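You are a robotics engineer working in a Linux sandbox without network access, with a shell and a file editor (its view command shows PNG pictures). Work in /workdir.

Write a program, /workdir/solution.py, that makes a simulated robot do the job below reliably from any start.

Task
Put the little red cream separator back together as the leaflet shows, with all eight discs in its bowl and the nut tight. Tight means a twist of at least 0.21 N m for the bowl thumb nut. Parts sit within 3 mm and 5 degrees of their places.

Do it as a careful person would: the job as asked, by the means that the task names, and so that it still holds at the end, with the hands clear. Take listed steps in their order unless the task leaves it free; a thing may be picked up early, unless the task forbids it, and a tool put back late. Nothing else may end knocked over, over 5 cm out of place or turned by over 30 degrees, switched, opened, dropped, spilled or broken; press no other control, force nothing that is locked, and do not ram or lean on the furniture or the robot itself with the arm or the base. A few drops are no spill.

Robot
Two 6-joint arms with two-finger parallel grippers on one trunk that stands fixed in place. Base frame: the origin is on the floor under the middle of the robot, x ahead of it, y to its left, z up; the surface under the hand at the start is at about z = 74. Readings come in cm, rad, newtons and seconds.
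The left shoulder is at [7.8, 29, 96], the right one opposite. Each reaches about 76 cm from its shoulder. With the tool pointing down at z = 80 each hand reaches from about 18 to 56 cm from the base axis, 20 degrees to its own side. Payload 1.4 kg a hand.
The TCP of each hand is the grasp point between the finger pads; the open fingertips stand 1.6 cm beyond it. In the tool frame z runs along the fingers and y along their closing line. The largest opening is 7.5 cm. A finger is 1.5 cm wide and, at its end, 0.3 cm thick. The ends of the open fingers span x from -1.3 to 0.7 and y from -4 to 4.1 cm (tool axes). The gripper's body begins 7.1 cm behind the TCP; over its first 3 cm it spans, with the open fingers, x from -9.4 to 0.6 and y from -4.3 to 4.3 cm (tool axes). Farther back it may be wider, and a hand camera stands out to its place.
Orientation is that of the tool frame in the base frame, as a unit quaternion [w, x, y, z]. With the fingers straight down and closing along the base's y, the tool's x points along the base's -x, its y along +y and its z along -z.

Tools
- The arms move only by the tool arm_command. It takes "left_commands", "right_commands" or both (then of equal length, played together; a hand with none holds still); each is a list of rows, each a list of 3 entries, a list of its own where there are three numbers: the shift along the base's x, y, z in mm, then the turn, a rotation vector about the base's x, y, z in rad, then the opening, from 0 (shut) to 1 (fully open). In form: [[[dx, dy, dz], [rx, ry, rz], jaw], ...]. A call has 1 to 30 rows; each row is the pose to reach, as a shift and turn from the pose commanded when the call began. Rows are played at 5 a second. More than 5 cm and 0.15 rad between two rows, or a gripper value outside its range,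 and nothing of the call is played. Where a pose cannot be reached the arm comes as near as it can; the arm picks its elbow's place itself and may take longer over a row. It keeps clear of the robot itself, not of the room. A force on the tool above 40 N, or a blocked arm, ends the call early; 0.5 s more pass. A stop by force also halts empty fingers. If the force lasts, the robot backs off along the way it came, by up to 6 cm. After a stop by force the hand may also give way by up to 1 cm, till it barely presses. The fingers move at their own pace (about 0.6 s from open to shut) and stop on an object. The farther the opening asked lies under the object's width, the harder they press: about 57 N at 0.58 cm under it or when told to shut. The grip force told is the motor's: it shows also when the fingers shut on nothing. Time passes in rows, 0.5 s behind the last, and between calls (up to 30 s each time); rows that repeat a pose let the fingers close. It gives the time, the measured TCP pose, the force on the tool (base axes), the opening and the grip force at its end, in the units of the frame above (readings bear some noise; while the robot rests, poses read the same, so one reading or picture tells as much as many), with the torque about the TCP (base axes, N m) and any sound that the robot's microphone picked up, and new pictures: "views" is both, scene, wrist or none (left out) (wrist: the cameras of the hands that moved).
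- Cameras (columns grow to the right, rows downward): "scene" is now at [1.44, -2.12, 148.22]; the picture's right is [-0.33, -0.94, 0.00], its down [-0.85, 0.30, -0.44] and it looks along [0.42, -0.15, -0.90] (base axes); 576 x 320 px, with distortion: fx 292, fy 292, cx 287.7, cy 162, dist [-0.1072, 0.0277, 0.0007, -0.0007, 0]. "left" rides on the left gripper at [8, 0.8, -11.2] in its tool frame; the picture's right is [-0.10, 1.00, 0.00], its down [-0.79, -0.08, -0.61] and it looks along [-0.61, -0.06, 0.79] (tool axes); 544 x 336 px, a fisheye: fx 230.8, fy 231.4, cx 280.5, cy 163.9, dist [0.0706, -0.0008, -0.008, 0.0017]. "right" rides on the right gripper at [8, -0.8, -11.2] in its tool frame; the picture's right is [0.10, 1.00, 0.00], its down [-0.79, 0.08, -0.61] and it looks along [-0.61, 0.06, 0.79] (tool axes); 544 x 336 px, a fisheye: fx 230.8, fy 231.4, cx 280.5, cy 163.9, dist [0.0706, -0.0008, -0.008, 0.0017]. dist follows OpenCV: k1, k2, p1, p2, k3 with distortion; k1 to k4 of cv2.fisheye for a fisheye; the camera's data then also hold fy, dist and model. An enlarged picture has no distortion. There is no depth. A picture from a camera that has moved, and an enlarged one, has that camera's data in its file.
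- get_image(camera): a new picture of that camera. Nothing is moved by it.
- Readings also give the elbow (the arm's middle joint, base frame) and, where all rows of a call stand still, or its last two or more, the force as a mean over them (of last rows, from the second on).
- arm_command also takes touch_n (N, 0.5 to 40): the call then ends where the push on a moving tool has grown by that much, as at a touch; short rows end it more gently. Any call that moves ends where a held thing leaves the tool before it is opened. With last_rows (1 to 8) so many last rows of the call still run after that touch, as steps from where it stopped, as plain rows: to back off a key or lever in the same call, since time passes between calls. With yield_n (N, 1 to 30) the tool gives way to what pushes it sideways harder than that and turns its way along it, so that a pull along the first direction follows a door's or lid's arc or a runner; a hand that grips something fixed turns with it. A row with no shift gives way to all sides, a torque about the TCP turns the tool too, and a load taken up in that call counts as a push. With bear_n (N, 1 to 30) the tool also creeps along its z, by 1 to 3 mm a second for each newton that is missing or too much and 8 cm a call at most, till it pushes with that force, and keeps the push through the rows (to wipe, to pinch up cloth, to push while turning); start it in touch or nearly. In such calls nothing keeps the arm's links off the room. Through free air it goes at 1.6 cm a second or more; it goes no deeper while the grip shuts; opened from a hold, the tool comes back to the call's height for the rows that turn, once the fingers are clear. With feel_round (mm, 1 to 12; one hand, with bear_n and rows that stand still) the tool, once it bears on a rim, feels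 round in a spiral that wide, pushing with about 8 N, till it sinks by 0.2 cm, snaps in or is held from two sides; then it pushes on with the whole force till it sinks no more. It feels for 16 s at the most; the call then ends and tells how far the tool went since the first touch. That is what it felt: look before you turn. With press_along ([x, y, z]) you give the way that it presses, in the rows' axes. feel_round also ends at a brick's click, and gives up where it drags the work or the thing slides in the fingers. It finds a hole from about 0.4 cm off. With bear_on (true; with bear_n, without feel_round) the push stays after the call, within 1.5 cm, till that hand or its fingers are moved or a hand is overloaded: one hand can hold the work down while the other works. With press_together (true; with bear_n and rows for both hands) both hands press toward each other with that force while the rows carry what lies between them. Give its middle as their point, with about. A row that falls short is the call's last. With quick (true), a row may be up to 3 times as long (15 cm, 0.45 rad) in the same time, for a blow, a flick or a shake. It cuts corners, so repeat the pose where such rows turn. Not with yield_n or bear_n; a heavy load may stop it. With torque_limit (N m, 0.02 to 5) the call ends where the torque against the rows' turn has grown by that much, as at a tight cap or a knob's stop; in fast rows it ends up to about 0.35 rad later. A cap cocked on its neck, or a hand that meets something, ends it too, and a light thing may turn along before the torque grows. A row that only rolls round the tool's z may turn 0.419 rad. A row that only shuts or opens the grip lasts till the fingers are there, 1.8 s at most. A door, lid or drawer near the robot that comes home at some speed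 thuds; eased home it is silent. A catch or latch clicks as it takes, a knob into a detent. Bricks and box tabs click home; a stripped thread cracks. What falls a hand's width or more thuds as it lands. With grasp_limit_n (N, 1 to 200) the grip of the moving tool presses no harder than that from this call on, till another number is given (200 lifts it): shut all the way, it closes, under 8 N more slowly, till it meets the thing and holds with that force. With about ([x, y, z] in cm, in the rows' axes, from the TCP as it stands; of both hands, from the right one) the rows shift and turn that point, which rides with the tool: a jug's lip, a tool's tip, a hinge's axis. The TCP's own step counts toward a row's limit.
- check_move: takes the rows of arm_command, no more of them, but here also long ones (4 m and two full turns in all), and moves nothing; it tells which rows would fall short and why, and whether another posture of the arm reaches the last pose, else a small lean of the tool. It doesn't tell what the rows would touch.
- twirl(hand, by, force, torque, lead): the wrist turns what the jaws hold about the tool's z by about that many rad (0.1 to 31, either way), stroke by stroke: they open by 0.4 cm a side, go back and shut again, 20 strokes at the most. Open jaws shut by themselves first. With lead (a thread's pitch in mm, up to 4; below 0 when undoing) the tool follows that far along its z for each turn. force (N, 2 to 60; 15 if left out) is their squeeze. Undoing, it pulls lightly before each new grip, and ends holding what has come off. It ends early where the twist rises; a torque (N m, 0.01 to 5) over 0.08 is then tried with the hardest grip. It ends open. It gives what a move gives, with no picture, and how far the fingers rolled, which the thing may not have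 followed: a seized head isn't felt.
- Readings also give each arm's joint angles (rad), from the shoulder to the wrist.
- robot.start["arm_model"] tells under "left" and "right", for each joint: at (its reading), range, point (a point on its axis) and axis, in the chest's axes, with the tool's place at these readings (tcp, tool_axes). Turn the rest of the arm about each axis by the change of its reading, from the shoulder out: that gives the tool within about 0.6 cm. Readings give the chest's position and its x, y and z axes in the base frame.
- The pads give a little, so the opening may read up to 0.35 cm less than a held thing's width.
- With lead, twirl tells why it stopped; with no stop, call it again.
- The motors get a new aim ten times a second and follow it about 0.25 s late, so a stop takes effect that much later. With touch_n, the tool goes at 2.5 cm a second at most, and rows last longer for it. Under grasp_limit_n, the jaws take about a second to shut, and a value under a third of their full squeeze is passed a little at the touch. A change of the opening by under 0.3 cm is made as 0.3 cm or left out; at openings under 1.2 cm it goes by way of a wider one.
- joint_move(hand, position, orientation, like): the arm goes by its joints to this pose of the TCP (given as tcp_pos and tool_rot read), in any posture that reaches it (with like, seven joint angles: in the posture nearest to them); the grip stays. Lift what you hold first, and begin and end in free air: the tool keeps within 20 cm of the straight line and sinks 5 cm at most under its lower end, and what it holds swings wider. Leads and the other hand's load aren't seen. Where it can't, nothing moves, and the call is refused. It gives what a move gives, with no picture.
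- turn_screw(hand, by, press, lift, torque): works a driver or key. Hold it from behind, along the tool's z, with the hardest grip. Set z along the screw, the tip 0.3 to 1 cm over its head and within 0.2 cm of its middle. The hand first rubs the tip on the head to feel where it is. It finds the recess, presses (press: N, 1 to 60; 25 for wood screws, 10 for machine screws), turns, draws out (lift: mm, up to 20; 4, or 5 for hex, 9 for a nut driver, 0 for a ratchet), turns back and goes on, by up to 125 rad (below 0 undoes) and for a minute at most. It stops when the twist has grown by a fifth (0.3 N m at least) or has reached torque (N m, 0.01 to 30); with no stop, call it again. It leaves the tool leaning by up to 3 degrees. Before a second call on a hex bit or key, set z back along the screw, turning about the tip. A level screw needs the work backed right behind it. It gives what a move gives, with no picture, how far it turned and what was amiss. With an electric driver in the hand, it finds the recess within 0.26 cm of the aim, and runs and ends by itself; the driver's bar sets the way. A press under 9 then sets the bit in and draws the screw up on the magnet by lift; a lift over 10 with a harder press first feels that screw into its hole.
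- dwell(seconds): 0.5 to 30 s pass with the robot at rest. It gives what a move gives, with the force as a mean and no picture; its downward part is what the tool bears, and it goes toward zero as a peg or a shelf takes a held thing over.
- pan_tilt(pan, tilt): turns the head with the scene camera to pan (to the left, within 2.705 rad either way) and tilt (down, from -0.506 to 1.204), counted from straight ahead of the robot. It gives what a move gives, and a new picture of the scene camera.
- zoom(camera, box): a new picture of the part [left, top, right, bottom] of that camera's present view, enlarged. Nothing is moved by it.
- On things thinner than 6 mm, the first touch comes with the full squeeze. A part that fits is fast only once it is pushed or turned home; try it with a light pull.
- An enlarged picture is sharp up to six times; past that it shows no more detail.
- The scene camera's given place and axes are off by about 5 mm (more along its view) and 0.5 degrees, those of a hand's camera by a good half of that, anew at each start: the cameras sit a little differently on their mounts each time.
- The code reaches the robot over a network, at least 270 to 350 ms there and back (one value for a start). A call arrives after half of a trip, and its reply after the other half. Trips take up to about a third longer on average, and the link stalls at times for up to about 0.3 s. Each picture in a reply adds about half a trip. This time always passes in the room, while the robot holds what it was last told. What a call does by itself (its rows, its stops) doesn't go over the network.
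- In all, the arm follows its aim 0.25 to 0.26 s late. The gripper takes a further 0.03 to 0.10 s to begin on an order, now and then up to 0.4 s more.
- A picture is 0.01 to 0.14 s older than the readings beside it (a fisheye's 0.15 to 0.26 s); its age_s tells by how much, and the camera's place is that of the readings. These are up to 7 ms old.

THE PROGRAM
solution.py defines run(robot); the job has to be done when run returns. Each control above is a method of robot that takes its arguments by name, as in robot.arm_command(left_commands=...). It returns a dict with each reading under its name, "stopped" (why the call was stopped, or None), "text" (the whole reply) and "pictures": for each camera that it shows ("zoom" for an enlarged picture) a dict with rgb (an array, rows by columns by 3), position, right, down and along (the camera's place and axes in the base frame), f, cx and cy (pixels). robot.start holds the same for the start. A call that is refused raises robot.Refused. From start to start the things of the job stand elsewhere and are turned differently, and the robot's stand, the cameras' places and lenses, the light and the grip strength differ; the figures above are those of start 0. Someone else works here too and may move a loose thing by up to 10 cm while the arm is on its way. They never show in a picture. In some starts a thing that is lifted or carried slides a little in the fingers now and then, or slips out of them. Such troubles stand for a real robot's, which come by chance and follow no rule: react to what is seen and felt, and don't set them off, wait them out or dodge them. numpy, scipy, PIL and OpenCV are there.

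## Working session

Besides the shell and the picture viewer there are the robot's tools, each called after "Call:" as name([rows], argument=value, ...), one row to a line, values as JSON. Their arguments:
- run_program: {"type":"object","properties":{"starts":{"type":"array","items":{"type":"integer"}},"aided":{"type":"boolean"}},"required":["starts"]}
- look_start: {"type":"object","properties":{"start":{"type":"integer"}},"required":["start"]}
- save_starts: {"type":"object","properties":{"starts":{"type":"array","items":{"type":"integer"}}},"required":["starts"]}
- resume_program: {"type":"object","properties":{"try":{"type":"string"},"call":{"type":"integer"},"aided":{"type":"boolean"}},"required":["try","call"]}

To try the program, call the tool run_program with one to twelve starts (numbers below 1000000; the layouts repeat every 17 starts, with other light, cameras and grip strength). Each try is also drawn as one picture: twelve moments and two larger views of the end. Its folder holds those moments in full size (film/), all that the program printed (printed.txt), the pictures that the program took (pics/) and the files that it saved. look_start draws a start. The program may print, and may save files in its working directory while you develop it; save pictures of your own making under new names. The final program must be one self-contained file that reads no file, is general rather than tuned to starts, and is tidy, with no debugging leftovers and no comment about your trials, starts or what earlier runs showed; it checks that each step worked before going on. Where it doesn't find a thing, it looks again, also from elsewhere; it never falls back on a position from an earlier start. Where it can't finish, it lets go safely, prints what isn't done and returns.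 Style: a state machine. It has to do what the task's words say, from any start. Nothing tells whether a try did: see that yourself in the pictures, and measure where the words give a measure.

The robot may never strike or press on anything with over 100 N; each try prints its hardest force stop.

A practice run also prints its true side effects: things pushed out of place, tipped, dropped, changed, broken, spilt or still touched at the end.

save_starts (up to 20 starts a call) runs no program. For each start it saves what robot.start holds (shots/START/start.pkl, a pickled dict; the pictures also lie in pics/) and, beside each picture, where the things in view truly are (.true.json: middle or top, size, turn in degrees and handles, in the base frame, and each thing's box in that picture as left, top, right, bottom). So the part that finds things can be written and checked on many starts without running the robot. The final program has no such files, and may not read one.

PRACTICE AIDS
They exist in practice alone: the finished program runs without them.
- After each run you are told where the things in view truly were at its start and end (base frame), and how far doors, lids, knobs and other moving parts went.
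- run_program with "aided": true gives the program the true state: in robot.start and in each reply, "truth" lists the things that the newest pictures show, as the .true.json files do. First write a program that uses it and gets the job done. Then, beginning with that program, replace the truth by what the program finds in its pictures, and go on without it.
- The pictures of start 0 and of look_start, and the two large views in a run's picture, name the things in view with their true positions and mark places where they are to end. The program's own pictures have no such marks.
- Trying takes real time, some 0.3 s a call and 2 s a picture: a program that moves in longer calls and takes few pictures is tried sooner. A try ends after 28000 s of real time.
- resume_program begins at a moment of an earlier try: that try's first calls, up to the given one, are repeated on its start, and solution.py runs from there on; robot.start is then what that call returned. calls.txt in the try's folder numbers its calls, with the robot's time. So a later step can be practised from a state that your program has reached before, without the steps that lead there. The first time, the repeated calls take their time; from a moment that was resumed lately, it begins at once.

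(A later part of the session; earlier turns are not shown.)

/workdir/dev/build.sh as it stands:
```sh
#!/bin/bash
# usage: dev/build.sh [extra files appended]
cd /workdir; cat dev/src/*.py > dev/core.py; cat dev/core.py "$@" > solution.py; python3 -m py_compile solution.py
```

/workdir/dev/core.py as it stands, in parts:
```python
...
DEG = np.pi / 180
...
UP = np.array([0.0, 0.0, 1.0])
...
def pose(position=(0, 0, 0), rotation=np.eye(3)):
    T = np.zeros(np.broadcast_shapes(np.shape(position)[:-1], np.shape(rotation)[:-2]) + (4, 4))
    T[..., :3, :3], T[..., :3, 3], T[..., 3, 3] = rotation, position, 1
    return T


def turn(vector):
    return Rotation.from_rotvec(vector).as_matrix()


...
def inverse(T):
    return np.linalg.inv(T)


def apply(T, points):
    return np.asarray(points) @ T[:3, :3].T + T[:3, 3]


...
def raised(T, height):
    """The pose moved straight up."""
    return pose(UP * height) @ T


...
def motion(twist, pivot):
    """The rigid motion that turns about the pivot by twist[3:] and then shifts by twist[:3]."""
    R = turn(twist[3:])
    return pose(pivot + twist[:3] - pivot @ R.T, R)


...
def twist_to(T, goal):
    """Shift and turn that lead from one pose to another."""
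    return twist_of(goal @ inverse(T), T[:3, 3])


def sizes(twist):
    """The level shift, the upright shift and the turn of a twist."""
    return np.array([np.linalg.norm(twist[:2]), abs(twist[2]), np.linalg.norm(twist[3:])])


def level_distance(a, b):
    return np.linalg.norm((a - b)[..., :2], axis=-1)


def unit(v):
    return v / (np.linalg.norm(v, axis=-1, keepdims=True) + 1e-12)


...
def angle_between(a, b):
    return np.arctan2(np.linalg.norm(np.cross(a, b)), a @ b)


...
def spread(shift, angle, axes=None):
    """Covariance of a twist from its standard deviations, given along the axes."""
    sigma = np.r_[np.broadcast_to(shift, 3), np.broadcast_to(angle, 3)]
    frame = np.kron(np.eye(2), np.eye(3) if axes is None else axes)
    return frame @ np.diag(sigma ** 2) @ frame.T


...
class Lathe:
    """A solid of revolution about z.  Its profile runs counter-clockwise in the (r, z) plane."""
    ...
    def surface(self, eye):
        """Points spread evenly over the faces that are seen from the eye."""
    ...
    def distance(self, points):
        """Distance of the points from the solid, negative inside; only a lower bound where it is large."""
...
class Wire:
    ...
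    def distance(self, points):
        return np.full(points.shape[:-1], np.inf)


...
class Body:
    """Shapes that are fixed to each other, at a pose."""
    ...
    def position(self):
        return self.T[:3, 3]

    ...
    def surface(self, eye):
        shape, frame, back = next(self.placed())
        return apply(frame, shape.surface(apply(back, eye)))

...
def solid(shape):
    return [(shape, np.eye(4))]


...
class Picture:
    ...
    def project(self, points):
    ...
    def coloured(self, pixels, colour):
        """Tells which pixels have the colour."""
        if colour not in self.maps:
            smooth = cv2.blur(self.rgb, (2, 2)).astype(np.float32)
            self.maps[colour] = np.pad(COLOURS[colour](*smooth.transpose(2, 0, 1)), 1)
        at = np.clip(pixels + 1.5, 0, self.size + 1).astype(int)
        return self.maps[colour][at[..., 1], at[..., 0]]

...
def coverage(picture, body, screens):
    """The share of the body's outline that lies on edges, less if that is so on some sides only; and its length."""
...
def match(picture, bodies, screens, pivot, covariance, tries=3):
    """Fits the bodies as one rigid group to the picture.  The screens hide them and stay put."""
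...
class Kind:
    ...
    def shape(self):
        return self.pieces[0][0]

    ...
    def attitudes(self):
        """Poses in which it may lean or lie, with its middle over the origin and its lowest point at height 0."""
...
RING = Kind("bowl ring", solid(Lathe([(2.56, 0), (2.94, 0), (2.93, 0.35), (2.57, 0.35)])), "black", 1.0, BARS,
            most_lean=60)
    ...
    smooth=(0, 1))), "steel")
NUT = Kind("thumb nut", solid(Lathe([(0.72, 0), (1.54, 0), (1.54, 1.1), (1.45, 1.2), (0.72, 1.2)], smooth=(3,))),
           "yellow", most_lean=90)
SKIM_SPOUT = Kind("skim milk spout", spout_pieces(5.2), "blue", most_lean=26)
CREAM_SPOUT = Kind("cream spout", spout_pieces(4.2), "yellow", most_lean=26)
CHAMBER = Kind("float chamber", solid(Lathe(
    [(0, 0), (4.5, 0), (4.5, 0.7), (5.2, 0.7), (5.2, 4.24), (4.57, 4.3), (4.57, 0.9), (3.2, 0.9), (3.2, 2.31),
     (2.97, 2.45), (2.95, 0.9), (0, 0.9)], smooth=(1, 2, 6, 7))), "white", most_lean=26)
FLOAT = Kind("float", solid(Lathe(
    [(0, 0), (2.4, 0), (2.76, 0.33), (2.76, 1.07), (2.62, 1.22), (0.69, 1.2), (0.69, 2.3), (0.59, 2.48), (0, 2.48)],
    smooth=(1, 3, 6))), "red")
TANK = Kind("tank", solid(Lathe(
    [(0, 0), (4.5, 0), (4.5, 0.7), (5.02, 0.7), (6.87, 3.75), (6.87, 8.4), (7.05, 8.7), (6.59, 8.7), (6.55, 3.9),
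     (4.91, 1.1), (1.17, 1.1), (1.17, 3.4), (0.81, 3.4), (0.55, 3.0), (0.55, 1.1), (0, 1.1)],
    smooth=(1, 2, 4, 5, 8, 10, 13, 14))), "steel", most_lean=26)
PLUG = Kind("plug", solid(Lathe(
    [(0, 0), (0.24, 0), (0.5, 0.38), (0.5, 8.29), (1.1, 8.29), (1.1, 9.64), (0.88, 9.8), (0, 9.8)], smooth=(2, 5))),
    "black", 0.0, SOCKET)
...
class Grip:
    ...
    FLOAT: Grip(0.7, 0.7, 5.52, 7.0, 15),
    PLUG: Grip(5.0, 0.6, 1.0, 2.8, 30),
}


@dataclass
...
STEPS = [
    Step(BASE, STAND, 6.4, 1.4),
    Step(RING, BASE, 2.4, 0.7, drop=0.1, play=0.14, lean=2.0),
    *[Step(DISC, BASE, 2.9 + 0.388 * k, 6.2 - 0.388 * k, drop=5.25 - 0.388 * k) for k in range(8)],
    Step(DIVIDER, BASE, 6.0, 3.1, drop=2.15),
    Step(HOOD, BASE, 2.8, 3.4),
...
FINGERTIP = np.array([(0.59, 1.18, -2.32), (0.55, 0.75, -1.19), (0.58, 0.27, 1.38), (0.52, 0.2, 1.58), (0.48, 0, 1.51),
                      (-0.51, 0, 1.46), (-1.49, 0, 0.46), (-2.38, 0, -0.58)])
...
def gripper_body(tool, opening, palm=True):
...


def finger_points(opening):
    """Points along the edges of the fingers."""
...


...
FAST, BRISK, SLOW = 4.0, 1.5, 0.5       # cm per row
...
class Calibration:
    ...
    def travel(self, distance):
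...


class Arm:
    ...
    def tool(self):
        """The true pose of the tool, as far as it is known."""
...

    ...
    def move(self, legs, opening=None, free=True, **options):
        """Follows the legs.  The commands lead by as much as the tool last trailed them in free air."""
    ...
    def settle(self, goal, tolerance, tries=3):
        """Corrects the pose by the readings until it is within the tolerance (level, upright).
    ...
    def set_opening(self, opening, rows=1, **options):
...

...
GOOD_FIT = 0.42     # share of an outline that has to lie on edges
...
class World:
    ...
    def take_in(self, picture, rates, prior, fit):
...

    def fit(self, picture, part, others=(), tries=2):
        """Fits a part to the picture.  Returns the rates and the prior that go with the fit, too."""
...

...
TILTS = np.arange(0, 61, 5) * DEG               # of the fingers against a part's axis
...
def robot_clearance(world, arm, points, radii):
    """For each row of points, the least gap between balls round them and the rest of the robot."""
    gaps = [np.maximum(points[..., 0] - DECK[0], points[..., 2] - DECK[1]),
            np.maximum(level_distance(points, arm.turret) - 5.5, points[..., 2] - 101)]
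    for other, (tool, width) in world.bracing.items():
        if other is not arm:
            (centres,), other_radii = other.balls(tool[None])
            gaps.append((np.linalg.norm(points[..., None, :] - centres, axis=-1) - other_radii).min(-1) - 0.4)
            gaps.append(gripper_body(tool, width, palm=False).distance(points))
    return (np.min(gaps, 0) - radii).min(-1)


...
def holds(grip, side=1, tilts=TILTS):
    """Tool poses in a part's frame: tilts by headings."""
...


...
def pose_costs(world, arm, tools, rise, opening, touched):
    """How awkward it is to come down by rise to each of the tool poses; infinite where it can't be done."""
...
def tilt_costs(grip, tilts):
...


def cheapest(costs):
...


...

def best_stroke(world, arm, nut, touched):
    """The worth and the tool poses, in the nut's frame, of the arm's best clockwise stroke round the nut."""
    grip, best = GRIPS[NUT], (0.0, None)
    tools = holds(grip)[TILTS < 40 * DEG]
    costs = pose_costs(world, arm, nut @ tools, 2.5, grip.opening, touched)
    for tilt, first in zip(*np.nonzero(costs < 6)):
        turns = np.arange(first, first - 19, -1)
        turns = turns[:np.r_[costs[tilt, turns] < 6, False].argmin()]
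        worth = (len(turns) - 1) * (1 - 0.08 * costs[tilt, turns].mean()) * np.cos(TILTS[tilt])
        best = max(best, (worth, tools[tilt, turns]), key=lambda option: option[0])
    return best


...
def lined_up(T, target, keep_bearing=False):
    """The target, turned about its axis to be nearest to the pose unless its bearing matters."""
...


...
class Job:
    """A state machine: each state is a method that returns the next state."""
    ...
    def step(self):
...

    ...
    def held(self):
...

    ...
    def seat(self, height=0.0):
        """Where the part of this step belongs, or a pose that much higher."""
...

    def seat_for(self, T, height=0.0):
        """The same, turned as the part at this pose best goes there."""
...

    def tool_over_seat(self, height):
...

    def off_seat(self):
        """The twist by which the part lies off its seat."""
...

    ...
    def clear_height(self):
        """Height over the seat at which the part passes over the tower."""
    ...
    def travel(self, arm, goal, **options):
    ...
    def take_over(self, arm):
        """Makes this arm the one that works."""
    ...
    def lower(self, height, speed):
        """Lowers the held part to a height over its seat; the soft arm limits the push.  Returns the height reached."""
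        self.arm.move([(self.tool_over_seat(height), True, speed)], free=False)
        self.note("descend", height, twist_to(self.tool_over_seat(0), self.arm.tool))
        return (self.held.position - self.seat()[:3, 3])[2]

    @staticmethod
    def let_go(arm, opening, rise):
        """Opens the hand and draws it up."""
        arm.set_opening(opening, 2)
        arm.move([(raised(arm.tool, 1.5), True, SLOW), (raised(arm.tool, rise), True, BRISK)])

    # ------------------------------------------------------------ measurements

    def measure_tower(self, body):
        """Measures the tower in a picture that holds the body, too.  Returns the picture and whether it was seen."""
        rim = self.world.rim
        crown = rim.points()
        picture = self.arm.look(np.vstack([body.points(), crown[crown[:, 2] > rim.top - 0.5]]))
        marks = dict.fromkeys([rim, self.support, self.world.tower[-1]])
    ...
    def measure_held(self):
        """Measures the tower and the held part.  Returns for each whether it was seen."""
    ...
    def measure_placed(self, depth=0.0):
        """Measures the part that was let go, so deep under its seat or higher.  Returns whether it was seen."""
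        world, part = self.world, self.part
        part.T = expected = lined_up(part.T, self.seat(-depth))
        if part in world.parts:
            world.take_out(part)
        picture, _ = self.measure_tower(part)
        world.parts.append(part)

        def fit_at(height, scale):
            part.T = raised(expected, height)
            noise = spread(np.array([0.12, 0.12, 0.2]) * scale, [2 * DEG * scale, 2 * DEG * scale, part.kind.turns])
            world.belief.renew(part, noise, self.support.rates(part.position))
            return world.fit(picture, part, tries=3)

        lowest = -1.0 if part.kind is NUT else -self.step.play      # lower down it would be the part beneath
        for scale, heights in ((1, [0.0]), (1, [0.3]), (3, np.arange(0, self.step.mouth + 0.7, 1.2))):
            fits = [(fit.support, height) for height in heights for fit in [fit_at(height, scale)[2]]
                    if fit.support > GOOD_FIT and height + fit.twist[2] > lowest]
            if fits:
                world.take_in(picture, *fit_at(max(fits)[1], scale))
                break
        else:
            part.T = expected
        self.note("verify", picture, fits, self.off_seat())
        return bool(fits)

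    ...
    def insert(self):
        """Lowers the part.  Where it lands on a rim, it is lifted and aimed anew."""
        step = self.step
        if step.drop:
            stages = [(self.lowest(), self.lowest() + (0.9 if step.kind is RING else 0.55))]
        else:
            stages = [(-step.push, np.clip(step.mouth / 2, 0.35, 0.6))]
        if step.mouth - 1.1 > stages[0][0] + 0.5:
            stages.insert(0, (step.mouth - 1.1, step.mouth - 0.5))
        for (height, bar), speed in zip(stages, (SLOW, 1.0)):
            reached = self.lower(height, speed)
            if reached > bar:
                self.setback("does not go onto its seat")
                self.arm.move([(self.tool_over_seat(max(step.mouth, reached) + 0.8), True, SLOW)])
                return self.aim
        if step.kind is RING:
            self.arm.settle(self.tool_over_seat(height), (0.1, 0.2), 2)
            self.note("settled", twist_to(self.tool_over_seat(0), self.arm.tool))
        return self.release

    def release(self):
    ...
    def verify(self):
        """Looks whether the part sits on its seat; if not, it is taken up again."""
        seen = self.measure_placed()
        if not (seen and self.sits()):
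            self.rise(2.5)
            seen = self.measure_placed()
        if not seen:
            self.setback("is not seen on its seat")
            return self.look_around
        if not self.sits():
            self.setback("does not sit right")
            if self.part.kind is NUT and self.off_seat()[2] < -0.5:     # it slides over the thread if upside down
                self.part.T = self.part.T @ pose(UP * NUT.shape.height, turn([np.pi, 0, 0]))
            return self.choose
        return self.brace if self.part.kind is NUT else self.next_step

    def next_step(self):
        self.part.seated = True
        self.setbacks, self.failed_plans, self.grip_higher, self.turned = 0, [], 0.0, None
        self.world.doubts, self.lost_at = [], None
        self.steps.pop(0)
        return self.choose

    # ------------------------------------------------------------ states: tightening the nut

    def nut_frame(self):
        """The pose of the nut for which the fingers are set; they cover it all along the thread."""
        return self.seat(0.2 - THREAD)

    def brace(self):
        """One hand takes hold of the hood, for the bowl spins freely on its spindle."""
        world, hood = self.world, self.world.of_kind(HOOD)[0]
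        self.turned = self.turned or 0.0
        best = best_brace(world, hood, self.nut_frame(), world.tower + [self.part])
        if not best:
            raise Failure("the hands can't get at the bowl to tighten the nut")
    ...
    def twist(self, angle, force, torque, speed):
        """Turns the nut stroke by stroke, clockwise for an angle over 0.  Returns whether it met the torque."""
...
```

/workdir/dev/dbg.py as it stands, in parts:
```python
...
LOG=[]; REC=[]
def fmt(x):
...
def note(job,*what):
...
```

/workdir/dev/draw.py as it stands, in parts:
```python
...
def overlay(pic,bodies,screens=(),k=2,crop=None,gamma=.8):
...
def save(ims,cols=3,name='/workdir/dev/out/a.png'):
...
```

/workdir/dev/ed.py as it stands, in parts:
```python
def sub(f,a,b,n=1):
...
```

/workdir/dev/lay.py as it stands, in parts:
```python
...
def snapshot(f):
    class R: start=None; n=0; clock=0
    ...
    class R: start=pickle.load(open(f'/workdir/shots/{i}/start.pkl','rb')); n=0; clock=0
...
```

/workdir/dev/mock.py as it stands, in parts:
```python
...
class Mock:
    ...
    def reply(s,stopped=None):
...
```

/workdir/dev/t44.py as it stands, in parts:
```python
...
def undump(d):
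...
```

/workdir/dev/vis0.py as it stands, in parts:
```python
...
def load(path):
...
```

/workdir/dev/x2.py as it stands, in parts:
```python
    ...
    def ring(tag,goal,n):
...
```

```bash
cd /workdir/dev; cat > t63.py <<'E'
exec(open('/workdir/dev/t44.py').read().split("CASES=")[0])
for f in sorted(glob.glob('/workdir/runs/032_*/log.txt')+glob.glob('/workdir/runs/029_*/log.txt')):
    for s in sorted(glob.glob(f[:-8]+'/s*_1-release.bin')):
        job=snapshot(s); a=job.arm; c=job.held.middle; y=unit(a.tool[:3,1]*[1,1,0]); x=np.cross(y,UP); x*=np.sign(x@(a.tool[:3,3]-a.turret))
        P=apply(a.tool,FINGERTIP[4:7]*[1,0,1])-c
        print(s.split('/')[-2][-2:],'tilt%2.0f w%.2f g%.0f'%(angle_between(a.tool[:3,2],-UP)/DEG,a.width,a.reply[a.side+'_grip_force']),'pad corners (x,z) from ring middle',np.c_[P@x,P[:,2]].ravel())
E
python3 t63.py | sort -k3 | sed 's/\([ xyz-]\)0\./\1./g'
```

```text
77 tilt28 w0.00 g0 pad corners (x,z) from ring middle [-.52 -.96  .33 -.46  .73  .88]
45 tilt26 w5.62 g14 pad corners (x,z) from ring middle [-.65 -.11  .22  .37  .66  1.7 ]
45 tilt27 w5.62 g21 pad corners (x,z) from ring middle [-.1  -.68  .76 -.19  1.19  1.15]
48 tilt46 w5.63 g18 pad corners (x,z) from ring middle [ .23 -.81  .88 -.06  .84  1.34]
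82 tilt44 w5.63 g21 pad corners (x,z) from ring middle [ .01 -.53  .69  .2   .7   1.6 ]
84 tilt31 w5.64 g15 pad corners (x,z) from ring middle [-.55 -.19  .27  .36  .6   1.72]
84 tilt39 w5.64 g17 pad corners (x,z) from ring middle [ .19 -.75  .92 -.09  1.05  1.31]
41 tilt34 w5.67 g18 pad corners (x,z) from ring middle [-.01 -.81  .78 -.21  1.03  1.17]
50 tilt36 w5.68 g19 pad corners (x,z) from ring middle [-.1  -.63  .67 -.01  .87  1.38]
75 tilt35 w5.68 g22 pad corners (x,z) from ring middle [-.03 -.61  .75 -.01  .99  1.37]
79 tilt31 w5.68 g22 pad corners (x,z) from ring middle [-.08 -.81  .74 -.25  1.07  1.11]
69 tilt26 w5.69 g22 pad corners (x,z) from ring middle [-.38 -.4   .49  .08  .95  1.4 ]
74 tilt35 w5.70 g21 pad corners (x,z) from ring middle [-.19 -.78  .59 -.16  .81  1.22]
47 tilt26 w5.78 g16 pad corners (x,z) from ring middle [-.39 -.77  .48 -.3   .93  1.03]
34 tilt25 w5.80 g17 pad corners (x,z) from ring middle [-.6  -.77  .28 -.3   .73  1.02]
35 tilt25 w5.80 g19 pad corners (x,z) from ring middle [-.38 -.72  .5  -.26  .97  1.06]
72 tilt36 w5.80 g20 pad corners (x,z) from ring middle [-.07 -.49  .7   .12  .92  1.51]
77 tilt25 w5.80 g21 pad corners (x,z) from ring middle [-.41 -.73  .47 -.27  .94  1.05]
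76 tilt35 w5.80 g22 pad corners (x,z) from ring middle [-.09 -.87  .69 -.26  .91  1.13]
42 tilt35 w5.80 g22 pad corners (x,z) from ring middle [-.1  -.84  .68 -.23  .9   1.15]
71 tilt25 w5.80 g22 pad corners (x,z) from ring middle [-.36 -.61  .52 -.15  .99  1.17]
37 tilt25 w5.80 g22 pad corners (x,z) from ring middle [-.47 -.85  .4  -.39  .88  .93]
38 tilt35 w5.80 g23 pad corners (x,z) from ring middle [-.18 -.79  .6  -.19  .83  1.2 ]
48 tilt30 w5.81 g16 pad corners (x,z) from ring middle [-.42 -.53  .41  .    .77  1.36]
36 tilt30 w5.81 g17 pad corners (x,z) from ring middle [-.2  -.43  .63  .11  .98  1.47]
81 tilt30 w5.81 g17 pad corners (x,z) from ring middle [-.23 -.84  .61 -.3   .95  1.06]
43 tilt25 w5.81 g22 pad corners (x,z) from ring middle [-.38 -.91  .5  -.45  .97  .87]
70 tilt30 w5.82 g19 pad corners (x,z) from ring middle [-.39 -.79  .45 -.25  .8   1.11]
```

```bash
cd /workdir; cp -r dev/src dev/src_v10 2>/dev/null; cat dev/ed.py; cat > /tmp/e1.py <<'E'
exec(open('/workdir/dev/ed.py').read())
sub('c','''NUT = Kind("thumb nut", solid(Lathe([(0.72, 0), (1.54, 0), (1.54, 1.1), (1.45, 1.2), (0.72, 1.2)], smooth=(3,))),
           "yellow", most_lean=90)''','''NUT = Kind("thumb nut", solid(Lathe([(0.72, 0), (1.45, 0), (1.55, 0.1), (1.55, 1.1), (1.45, 1.2), (0.72, 1.2)])),
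           "yellow", most_lean=90)''')
sub('f','''- other_radii).min(-1) - 0.4)''','''- 1.25 * other_radii).min(-1))''')
E
python3 /tmp/e1.py; dev/build.sh dev/dbg.py; cd dev; cat t48.py | head -30; python3 zoomshow.py -r -s400 -k3 032_start72:289,291,295
```

```text
def sub(f,a,b,n=1):
    import glob
    p=glob.glob('/workdir/dev/src/'+f+'*')[0]; s=open(p).read(); assert s.count(a)==n,(f,a,s.count(a)); open(p,'w').write(s.replace(a,b))
# replay the survey on recorded pictures and compare with the map of that run
exec(open('/workdir/dev/t44.py').read().split("CASES=")[0])
import os
def load(f):
    d=json.load(open(f[:-4]+'.json')); d['rgb']=cv2.imread(f)[:,:,::-1].copy(); return d
def replay(run):
    D='/workdir/runs/'+run; F=sorted(glob.glob(D+'/pics/*.png')); F=[f for f in F if not os.path.basename(f).startswith('000')]
    old=snapshot(sorted(glob.glob(D+'/s*choose.bin'))[0]); it=iter(F)
    class R:
        start=pickle.load(open('/workdir/shots/0/start.pkl','rb')); n=0; clock=0
        pan_tilt=staticmethod(lambda **k:{'pictures':{'scene':load(next(it))}}); zoom=staticmethod(lambda **k:{'pictures':{'zoom':load(next(it))}})
    job=Job(R)
    for a in job.world.arms: a.move=lambda *a,**k:None
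    t=time.process_time(); s=job.survey(); bad=[]
    for q in old.world.parts:
        c=min(job.world.of_kind(q.kind),key=lambda o:np.linalg.norm(o.middle-q.middle),default=None)
        if c is None or np.linalg.norm(c.middle-q.middle)>.3 or angle_between(c.axis,q.axis)>.05: bad.append((q.kind.name,q.middle.round(1),round(angle_between(q.axis,UP)/DEG),c and c.middle.round(1),c and round(angle_between(c.axis,UP)/DEG)))
    return f'{run} {s.__name__} {time.process_time()-t:.0f}s {bad}'
if __name__=='__main__':
    import multiprocessing as mp
    for r in mp.Pool(2).imap(replay,[os.path.basename(d) for d in sorted(glob.glob('/workdir/runs/028_*'))]): print(r,flush=True)
```

View /workdir/dev/out/a.png

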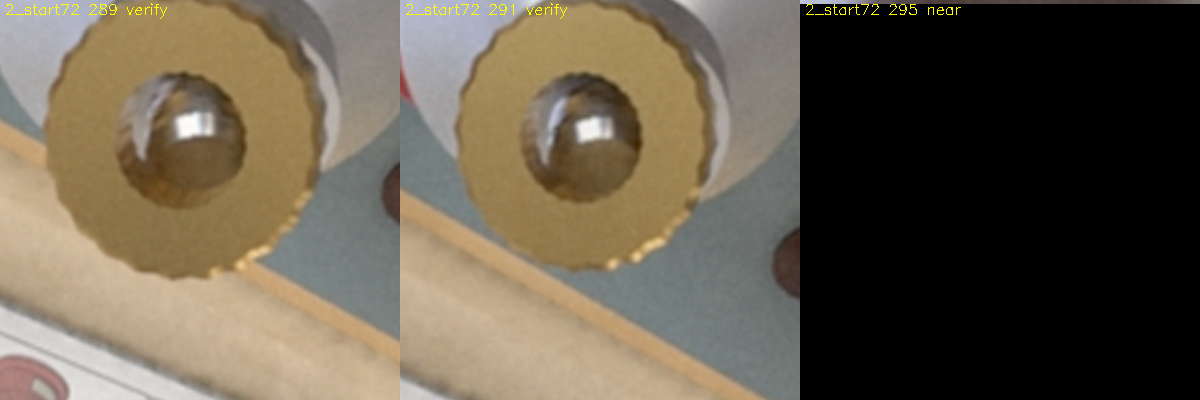

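```bash
cd /workdir; cat > /tmp/e2.py <<'E'
exec(open('/workdir/dev/ed.py').read())
sub('g','''        part.T = expected = lined_up(part.T, self.seat(-depth))
        if part in world.parts:''','''        part.T = expected = lined_up(part.T, self.seat(-depth))
        middle = part.middle
        if part in world.parts:''')
sub('g','''        def fit_at(height, scale):
            part.T = raised(expected, height)
''','''        def fit_at(guess, scale):
            part.T = guess
''')
sub('g','''        lowest = -1.0 if part.kind is NUT else -self.step.play      # lower down it would be the part beneath
        for scale, heights in ((1, [0.0]), (1, [0.3]), (3, np.arange(0, self.step.mouth + 0.7, 1.2))):
            fits = [(fit.support, height) for height in heights for fit in [fit_at(height, scale)[2]]
                    if fit.support > GOOD_FIT and height + fit.twist[2] > lowest]
            if fits:
                world.take_in(picture, *fit_at(max(fits)[1], scale))
                break
        else:
            part.T = expected
        self.note("verify", picture, fits, self.off_seat())
''','''        lowest = middle[2] - (1.0 if part.kind is NUT else self.step.play)      # lower would be the part beneath
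        stuck = [raised(expected, height) for height in np.arange(0, self.step.mouth + 0.7, 1.2)]
        if part.kind in (RING, NUT, FLOAT):
            stuck += [pose(middle - Body(part.pieces, T).middle) @ T
                      for T in part.kind.attitudes() if 0.3 < T[2, 2] < 1]
        for scale, guesses in ((1, [expected]), (1, [raised(expected, 0.3)]), (3, stuck)):
            fits = [(fit.support, k) for k, guess in enumerate(guesses) for fit in [fit_at(guess, scale)[2]]
                    if fit.support > GOOD_FIT and part.middle[2] + fit.twist[2] > lowest]
            if fits:
                world.take_in(picture, *fit_at(guesses[max(fits)[1]], scale))
                break
        else:
            part.T = expected
        self.note("verify", picture, sorted(fits)[-1:], self.off_seat())
''')
sub('g','''        return (self.held.position - self.seat()[:3, 3])[2]

''','''        return (self.held.position - self.seat()[:3, 3])[2]

    def slide_in(self, bar):
        """Slides a part that has landed on a rim a little to all sides.  Returns its height when it has sunk, or at last."""
        arm, tool = self.arm, self.tool_over_seat(-0.1)
        outward = unit((tool[:3, 3] - arm.turret) * [1, 1, 0])
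        for angle in (180, 90, 180, 270, 0):
            arm.move([(pose(turn(UP * angle * DEG) @ outward * 0.5) @ tool, True, 0.25)], free=False)
            height = (self.held.position - self.seat()[:3, 3])[2]
            self.note("slide", angle, height, twist_to(self.tool_over_seat(0), arm.tool))
            if height < bar:
                return self.lower(-self.step.push, SLOW)
        return height

''')
sub('g','''            reached = self.lower(height, speed)
            if reached > bar:
''','''            reached = self.lower(height, speed)
            if reached > bar and step.kind.shape.radius > 5:
                reached = self.slide_in(bar)
            if reached > bar or step.kind is NUT and level_distance(self.held.position, self.seat()[:3, 3]) > 0.14:
''')
sub('g','''                self.part.T = self.part.T @ pose(UP * NUT.shape.height, turn([np.pi, 0, 0]))
            return self.choose
        return self.brace if self.part.kind is NUT else self.next_step
''','''                self.part.T = self.part.T @ pose(UP * NUT.shape.height, turn([np.pi, 0, 0]))
            perched = self.part.kind is RING and np.all(sizes(self.off_seat()) < (0.5, 0.5, 7 * DEG))
            return self.nudge if perched else self.choose
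        return self.brace if self.part.kind is NUT else self.next_step

    def nudge(self):
        """The ring has caught on the edge of its step: the fingers shut on the flange under it and so push it home."""
        best = best_nudge(self.world, self.part, self.seat(), self.setbacks)
        if not best:
            return self.choose
        arm, hold = best
        self.note("nudge", arm.side, angle_between(hold[:3, 2], -UP) / DEG, hold[:3, 1] @ self.seat()[:3, :3].T)
        self.take_over(arm)
        self.travel(arm, raised(self.seat() @ hold, 3.5), opening=NUDGE.opening)
        if self.measure_tower(self.part)[1]:
            arm.settle(raised(self.seat() @ hold, 1.5), (0.1, 0.5))
            arm.move([(self.seat() @ hold, True, SLOW)], free=False)
            self.note("descend", twist_to(self.seat() @ hold, arm.tool))
            arm.set_opening(0, 2, grasp_limit_n=NUDGE.force)
            self.note("closed", arm.width, twist_to(self.seat() @ hold, arm.tool))
            self.let_go(arm, NUDGE.opening, self.clear_height() + 0.5)
        return self.verify
''')
sub('c','''    PLUG: Grip(5.0, 0.6, 1.0, 2.8, 30),
}
''','''    PLUG: Grip(5.0, 0.6, 1.0, 2.8, 30),
}
NUDGE = Grip(0.0, 0.55, 6.2, 7.3, 50)       # round the ring's seat
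''')
sub('f','''def best_stroke(world, arm, nut, touched):''','''def best_nudge(world, ring, seat, attempt):
    """The arm and the tool pose, in the seat's frame, that best close along the ring's slope; or None."""
    tools = holds(NUDGE)
    slope = unit(ring.axis * [1, 1, 0]) @ turn(UP * np.sin(2 * attempt) * 10 * DEG)
    askew = 1 - ((seat @ tools)[..., :3, 1] @ slope) ** 2
    best = np.inf, None
    for arm in world.arms:
        costs = pose_costs(world, arm, seat @ tools, 5.0, NUDGE.opening, world.tower + [ring])
        costs += tilt_costs(NUDGE, TILTS) + 20 * askew
        best = min(best, (costs.min(), (arm, tools[cheapest(costs)])), key=lambda option: option[0])
    return best[1]


def best_stroke(world, arm, nut, touched):''')
E
python3 /tmp/e2.py; dev/build.sh dev/dbg.py; cd dev; cat > t64.py <<'E'
# measure_placed on logged pictures; nudge plans
exec(open('/workdir/dev/t44.py').read().split("CASES=")[0])
def placed(run,n):
    d=pickle.load(open(f'/workdir/runs/{run}/p{n:04d}.pkl','rb')); p=undump(d)
    f=[f for f in sorted(glob.glob(f'/workdir/runs/{run}/s*verify.bin')) if int(f.split('/')[-1][1:5])<n][-1]
    job=snapshot(f); w=job.world; a=job.arm; p.source=a; a.width=d['width']; a.calibration.true_poses=lambda q,dr:d['tool'][None]
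    a.look=lambda pts:p; job.part.pieces=job.part.kind.pieces
    LOG.clear(); job.note=lambda *x:LOG.append(fmt([y for y in x if not isinstance(y,Picture)])); t=time.process_time()
    r=job.measure_placed(); print(run,n,job.part.kind.name,r,LOG[-1],'%.0fs'%(time.process_time()-t)); return job
for run,n in (('032_start72',289),('032_start72',291),('032_start75',287),('032_start75',289),('032_start75',315),('032_start75',317),('032_start84',335)): placed(run,n)
job=placed('032_start84',55); w=job.world
for stand in ((41,-10),(50,-.7),(45,-10.4),(40,-17.5),(46,-20),(41,-20),(45,-5),(51,-15),(51,-5)):
    d=np.r_[stand,0]-w.stand.position*[1,1,0]
    for b in w.tower+[job.part,w.leaflet]: b.T=pose(d)@b.T
    keep=w.parts; w.parts=w.tower+[job.part]; fx=w.fixtures; w.fixtures=[]; out=[]
    for az in range(0,180,30):
        job.part.T=pose(job.part.position,turn(4*DEG*np.array([-np.sin(az*DEG),np.cos(az*DEG),0])))
        b=best_nudge(w,job.part,job.seat(),0)
        if b: T=job.seat()@b[1]; out.append('%s t%2.0f off%2.0f g%.1f'%(b[0].side[0],angle_between(T[:3,2],-UP)/DEG,np.arccos(min(1,abs(T[:3,1]@unit(job.part.axis*[1,1,0]))))/DEG,w.stand.distance(apply(T,finger_points(7.3))).min()))
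        else: out.append('none')
    print(stand,' | '.join(out)); w.parts=keep; w.fixtures=fx
E
OMP_NUM_THREADS=1 python3 t64.py
```

```text
032_start72 289 thumb nut True verify 0.50 8 [0.01 0.18 1.75] [-2.9 45.4 -0.1] 2s
032_start72 291 thumb nut True verify 0.55 5 [-0.11 -0.43 -0.3 ] [ 17.1 -27.1   0. ] 1s
032_start75 287 thumb nut False verify  [-0.  0.  0.] [-0.  0.  0.] 2s
032_start75 289 thumb nut True verify 0.44 8 [-0.59 -0.03 -0.08] [-0.2 52.1  0.1] 2s
032_start75 315 thumb nut True verify 0.43 1 [-0.08  0.16  1.28] [ 0.5 24.1  0. ] 1s
032_start75 317 thumb nut True verify 0.43 26 [ 0.5  -1.14  0.82] [-78.  -21.1  -0.1] 3s
032_start84 335 thumb nut True verify 0.75 0 [-0.01 -0.04 -0.  ] [ 0.1 -0.2  0. ] 0s
032_start84 55 bowl ring True verify 0.75 0 [ 0.06 -0.15  0.29] [3.5 2.4 0. ] 0s
(41, -10) r t35 off 0 g0.3 | l t35 off 0 g0.3 | l t35 off 0 g0.3 | r t35 off 0 g0.3 | r t35 off 0 g0.3 | l t35 off 0 g0.3
(50, -0.7) r t35 off 0 g0.3 | l t35 off10 g0.3 | l t35 off 0 g0.3 | r t35 off 0 g0.3 | r t35 off 0 g0.3 | r t35 off 0 g0.3
(45, -10.4) r t35 off 0 g0.3 | l t35 off10 g0.3 | l t35 off10 g0.3 | r t35 off 0 g0.3 | r t35 off 0 g0.3 | l t35 off 0 g0.3
(40, -17.5) r t35 off 0 g0.3 | l t35 off 0 g0.3 | l t35 off 0 g0.3 | r t35 off 0 g0.3 | r t35 off 0 g0.3 | l t35 off 0 g0.3
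(46, -20) r t35 off 0 g0.3 | l t35 off10 g0.3 | l t35 off10 g0.3 | r t35 off 0 g0.3 | r t35 off 0 g0.3 | l t35 off 0 g0.3
(41, -20) r t35 off 0 g0.3 | l t35 off10 g0.3 | l t35 off 0 g0.3 | r t35 off 0 g0.3 | r t35 off 0 g0.3 | l t35 off 0 g0.3
(45, -5) r t35 off 0 g0.3 | l t35 off10 g0.3 | l t35 off10 g0.3 | r t35 off 0 g0.3 | r t35 off 0 g0.3 | r t35 off 0 g0.3
(51, -15) r t35 off 0 g0.3 | l t35 off10 g0.3 | l t35 off10 g0.3 | r t35 off 0 g0.3 | r t35 off 0 g0.3 | l t35 off 0 g0.3
(51, -5) r t35 off 0 g0.3 | l t35 off10 g0.3 | l t35 off10 g0.3 | r t35 off 0 g0.3 | r t35 off 0 g0.3 | r t35 off 0 g0.3
```

```bash
cd /workdir/dev; cat > t65.py <<'E'
exec(open('/workdir/dev/t44.py').read().split("CASES=")[0])
ims=[]
for run,n in (('032_start72',289),('032_start72',291),('032_start75',289),('032_start75',315)):
    d=pickle.load(open(f'/workdir/runs/{run}/p{n:04d}.pkl','rb')); p=undump(d); base=[T for m,T,h in d['parts'] if m=='bowl base'][0]; mid=apply(base,UP*10.3); sc=[gripper_body(d['tool'],d['width'])]; R=[]
    for T in NUT.attitudes():
        if not .3<T[2,2]<1: continue
        for dz in (0,-.6):
            b=Body(NUT.pieces,pose(mid+UP*dz-Body(NUT.pieces,T).middle)@T)
            f=match(p,[b],sc,b.middle,spread([.36,.36,.4],[7*DEG,7*DEG,.001],),3); b=Body(b.pieces,motion(f.twist,b.middle)@b.T)
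            R.append((f.support,f.count,coverage(p,b,sc)[0],p.coloured(p.project(b.surface(p.eye)),'yellow').mean(),dz,b))
    R.sort(key=lambda r:-r[2]); print(run,n,'view',unit(p.eye-mid))
    for r in R[:5]: print('  sup %.2f n%d cov %.2f col %.2f dz %.1f'%r[:5],r[5].middle-mid,r[5].axis)
    ims.append(overlay(p,[R[0][5]],sc,k=3,crop=(mid,400)))
save(ims[:2],2)
E
OMP_NUM_THREADS=1 python3 t65.py
```

```text
032_start72 289 view [-0.55 -0.38  0.74]
  sup 0.49 n133 cov 0.49 col 0.58 dz -0.6 [-0.44 -0.53 -0.38] [-0.35 -0.4   0.85]
  sup 0.47 n132 cov 0.48 col 0.58 dz 0.0 [-0.48 -0.56 -0.34] [-0.34 -0.38  0.86]
  sup 0.47 n127 cov 0.44 col 0.65 dz 0.0 [-0.4  -0.54 -0.25] [-0.5  -0.45  0.74]
  sup 0.45 n117 cov 0.43 col 0.72 dz -0.6 [-0.29 -0.56 -0.42] [-0.56 -0.27  0.78]
  sup 0.48 n129 cov 0.43 col 0.67 dz 0.0 [-0.38 -0.6  -0.35] [-0.47 -0.29  0.83]
032_start72 291 view [-0.5  -0.35  0.79]
  sup 0.56 n132 cov 0.56 col 0.54 dz 0.0 [-0.46 -0.56 -0.36] [-0.36 -0.39  0.85]
  sup 0.55 n132 cov 0.54 col 0.55 dz -0.6 [-0.42 -0.54 -0.42] [-0.36 -0.39  0.85]
  sup 0.53 n131 cov 0.51 col 0.53 dz -0.6 [-0.44 -0.52 -0.34] [-0.38 -0.47  0.8 ]
  sup 0.51 n132 cov 0.49 col 0.54 dz -0.6 [-0.42 -0.56 -0.19] [-0.52 -0.46  0.72]
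  sup 0.52 n119 cov 0.48 col 0.75 dz 0.0 [-0.41 -0.64 -0.31] [-0.47 -0.27  0.84]
032_start75 289 view [-0.58 -0.24  0.78]
  sup 0.49 n131 cov 0.45 col 0.00 dz -0.6 [-0.46 -0.22 -1.33] [ 0.02 -0.02  1.  ]
  sup 0.48 n131 cov 0.43 col 0.00 dz -0.6 [-0.45 -0.23 -1.34] [0.   0.04 1.  ]
  sup 0.47 n128 cov 0.41 col 0.00 dz -0.6 [-0.4 -0.2 -1.3] [0.12 0.08 0.99]
  sup 0.44 n129 cov 0.38 col 0.00 dz -0.6 [-0.41 -0.2  -1.28] [0.15 0.03 0.99]
  sup 0.41 n132 cov 0.36 col 0.01 dz -0.6 [-0.39 -0.2  -1.2 ] [-0.79 -0.24  0.56]
032_start75 315 view [-0.82 -0.33  0.48]
  sup 0.29 n123 cov 0.25 col 0.00 dz -0.6 [-0.11  0.65 -0.67] [-0.28  0.92  0.28]
  sup 0.24 n123 cov 0.25 col 0.00 dz 0.0 [0.01 0.37 0.38] [0.45 0.21 0.87]
  sup 0.28 n122 cov 0.24 col 0.00 dz -0.6 [-0.07  0.65 -0.69] [ 0.07 -0.82  0.56]
  sup 0.29 n127 cov 0.23 col 0.00 dz -0.6 [-0.36 -0.17 -1.61] [-0.19 -0.11  0.98]
  sup 0.29 n123 cov 0.23 col 0.00 dz 0.0 [-0.3  -0.14 -0.93] [0.84 0.33 0.43]
```

```bash
cd /workdir; cat > /tmp/e3.py <<'E'
exec(open('/workdir/dev/ed.py').read())
sub('g','''        lowest = middle[2] - (1.0 if part.kind is NUT else self.step.play)      # lower would be the part beneath
''','''        def likely(fit):
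            """Lower down or in another colour, it would be the part beneath."""
            body = Body(part.pieces, motion(fit.twist, part.middle) @ part.T)
            share = picture.coloured(picture.project(body.surface(picture.eye)), part.kind.colour).mean()
            return (fit.support > GOOD_FIT and (share > 0.3 or body.lean < 8 * DEG)
                    and -(1.0 if part.kind is NUT else self.step.play) < (body.middle - middle)[2] < self.step.mouth + 1)

''')
sub('g','''            fits = [(fit.support, k) for k, guess in enumerate(guesses) for fit in [fit_at(guess, scale)[2]]
                    if fit.support > GOOD_FIT and part.middle[2] + fit.twist[2] > lowest]
''','''            fits = [(fit.support, k) for k, guess in enumerate(guesses) for fit in [fit_at(guess, scale)[2]]
                    if likely(fit)]
''')
sub('c','NUDGE = Grip(0.0, 0.55, 6.2, 7.3, 50) ','NUDGE = Grip(0.0, 0.55, 6.2, 7.1, 50) ')
E
python3 /tmp/e3.py; dev/build.sh dev/dbg.py; cd dev; sed -i '/^job=placed/,$d' t64.py;  OMP_NUM_THREADS=1 python3 t64.py
```

```text
032_start72 289 thumb nut True verify 0.47 5 [-0.16 -0.42 -0.29] [ 17. -25.   0.] 2s
032_start72 291 thumb nut True verify 0.55 5 [-0.11 -0.43 -0.3 ] [ 17.1 -27.1   0. ] 1s
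032_start75 287 thumb nut False verify  [-0.  0.  0.] [-0.  0.  0.] 2s
032_start75 289 thumb nut False verify  [-0.  0. -0.] [ 0. -0. -0.] 2s
032_start75 315 thumb nut False verify  [-0. -0. -0.] [0. 0. 0.] 1s
032_start75 317 thumb nut False verify  [0. 0. 0.] [-0.  0.  0.] 3s
032_start84 335 thumb nut True verify 0.75 0 [-0.01 -0.04 -0.  ] [ 0.1 -0.2  0. ] 0s
```

```bash
cd /workdir; cat > /tmp/e4.py <<'E'
exec(open('/workdir/dev/ed.py').read())
sub('g','''            if self.part.kind is NUT and self.off_seat()[2] < -0.5:     # it slides over the thread if upside down
                self.part.T = self.part.T @ pose(UP * NUT.shape.height, turn([np.pi, 0, 0]))
            perched = self.part.kind is RING and np.all(sizes(self.off_seat()) < (0.5, 0.5, 7 * DEG))
            return self.nudge if perched else self.choose
''','''            part, centred = self.part, np.all(sizes(self.off_seat()) < (0.5, 1.5, 7 * DEG))
            if centred and part.kind is NUT and self.off_seat()[2] < -0.5:      # upside down, it slides over the thread
                part.T = part.T @ pose(UP * NUT.shape.height, turn([np.pi, 0, 0]))
            return self.nudge if centred and part.kind is RING else self.choose
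''')
sub('g','''        """Slides a part that has landed on a rim a little to all sides.  Returns its height when it has sunk, or at last."""''','''        """Slides a part that has landed on a rim a little to all sides, till it sinks.  Returns the height reached."""''')
E
python3 /tmp/e4.py; cat > dev/x13.py <<'E'

_insert=Job.insert; _next=Job.next_step; ST=dict(ring=0,tank=False,fresh=True)
def shifted(job,r,s):
    a=job.arm; out=unit((a.tool[:3,3]-a.turret)*[1,1,0]); d=r*out+s*np.cross(UP,out)
    job.load.T=inverse(a.tool)@pose(-d)@a.tool@job.load.T
def insert(job):
    a=job.arm
    if job.part.kind is RING and ST['fresh']:
        ST['fresh']=False; rng=np.random.default_rng(int(1000*job.world.stand.position[0])+ST['ring']); az=[0,180,rng.uniform(0,360)][(ST['ring']+int(rng.integers(3)))%3]*DEG; e=rng.uniform(.22,.36)
        LOG.append('TEST ring offset %.2f az %.0f'%(e,az/DEG)); shifted(job,e*np.cos(az),e*np.sin(az)); a.settle(job.tool_over_seat(1.5),(.07,.35))
    if job.part.kind is TANK and not ST['tank']:
        ST['tank']=True
        for r,s in [(0,0),(.25,0),(-.25,0),(0,.25),(0,-.25),(.3,.3),(-.3,-.3),(.5,0),(-.5,0)]:
            keep=job.load.T.copy(); shifted(job,r,s); LOG.append('TEST tank r%.2f s%.2f'%(r,s)); job.setbacks=0
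            try:
                a.settle(job.tool_over_seat(1.5),(.07,.35),2); LOG.append('   before '+fmt(twist_to(job.seat_for(job.held.T,1.5),job.held.T))); res=_insert(job); LOG.append('   RESULT '+res.__name__)
            except Blocked: LOG.append('   RESULT blocked')
            job.load.T=keep; a.move([(job.tool_over_seat(1.5),True,SLOW)]); job.measure_held()
            open('log.txt','w').write('\n'.join(LOG)+'\n')
        job.setbacks=0
        return job.aim
    return _insert(job)
def next_step(job):
    far=job.world.stand.position[0]>44.5 and job.world.stand.position[1]>-17
    if job.part.kind is RING:
        ST['ring']+=1; ST['fresh']=True
        if not far and ST['ring']<3: job.setbacks=0; job.failed_plans=[]; job.grip_higher=0.; return job.choose
        r=_next(job); job.steps=[s for s in STEPS if far and s.kind in(SKIM_SPOUT,CREAM_SPOUT,CHAMBER,TANK)]; return r
    return _next(job)
Job.insert=insert; Job.next_step=next_step
E
dev/build.sh dev/dbg.py dev/x13.py; cd dev; (OMP_NUM_THREADS=1 python3 mock.py 0 1 2 3 4 5 6 7 8 > /tmp/m1.txt 2>&1 &) ; OMP_NUM_THREADS=1 python3 mock.py 9 10 11 12 13 14 15 16 > /tmp/m2.txt 2>&1; sleep 20; cat /tmp/m1.txt /tmp/m2.txt | cut -c1-200
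```

```text
0 ok clock 902 calls 385 pics 83 cpu 16 [185 381s] brace left 85.00 [193 398s] stroke right 19 10.00
1 ok clock 1017 calls 456 pics 83 cpu 16 MARGIN -0.02 [185 379s] brace left 85.00 [193 396s] stroke right 10 30.00 MARGIN -0.02
2 ok clock 964 calls 404 pics 84 cpu 18 == thumb nut left cost 2.4 RELAY tilt 20 [203 433s] brace left 85.00 [211 453s] stroke right 19 10.00
3 ok clock 902 calls 388 pics 83 cpu 17 [188 382s] brace left 85.00 [197 403s] stroke right 19 5.00
4 ok clock 956 calls 402 pics 84 cpu 18 MARGIN -0.02 == thumb nut left cost 2.4 RELAY tilt 20 [200 423s] brace left 85.00 [208 444s] stroke right 19 10.00 MARGIN -0.02
5 ok clock 921 calls 389 pics 83 cpu 17 [189 396s] brace left 85.00 [196 411s] stroke right 19 10.00
6 ok clock 899 calls 388 pics 83 cpu 18 [186 372s] brace left 88.00 [195 393s] stroke right 19 10.00
7 ok clock 944 calls 402 pics 84 cpu 19 == bowl hood left cost 2.4 RELAY tilt 35 [200 417s] brace left 88.00 [209 438s] stroke right 19 10.00
8 ok clock 891 calls 385 pics 83 cpu 16 [186 375s] brace left 85.00 [193 390s] stroke right 19 5.00
9 ok clock 889 calls 386 pics 83 cpu 18 [186 369s] brace left 88.00 [195 390s] stroke right 19 10.00
10 ok clock 891 calls 385 pics 83 cpu 17 [186 374s] brace left 85.00 [193 389s] stroke right 19 10.00
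11 ok clock 1022 calls 457 pics 83 cpu 16 MARGIN -0.02 [186 384s] brace left 85.00 [194 400s] stroke right 10 30.00 MARGIN -0.02
12 ok clock 902 calls 385 pics 83 cpu 16 [185 382s] brace left 85.00 [193 398s] stroke right 19 10.00
13 ok clock 955 calls 407 pics 83 cpu 18 [186 378s] brace left 85.00 [194 395s] stroke right 15 15.00
14 ok clock 1053 calls 451 pics 85 cpu 19 MARGIN -0.02 == bowl hood left cost 2.0 RELAY tilt 30 == thumb nut left cost 4.0 RELAY tilt 30 [215 468s] brace left 88.00 [223 487s] stroke right 13 15.00 MA
15 ok clock 940 calls 402 pics 84 cpu 19 == bowl hood left cost 3.5 RELAY tilt 40 [200 415s] brace left 88.00 [209 436s] stroke right 19 10.00
16 ok clock 1074 calls 472 pics 84 cpu 19 MARGIN -0.02 MARGIN -0.02 == thumb nut left cost 2.2 RELAY tilt 15 [201 427s] brace left 88.00 [209 448s] stroke right 10 25.00 MARGIN -0.02 MARGIN -0.02 MARG
```

```bash
cd /workdir; dev/build.sh dev/dbg.py dev/x13.py
```

```text
(no output)
```

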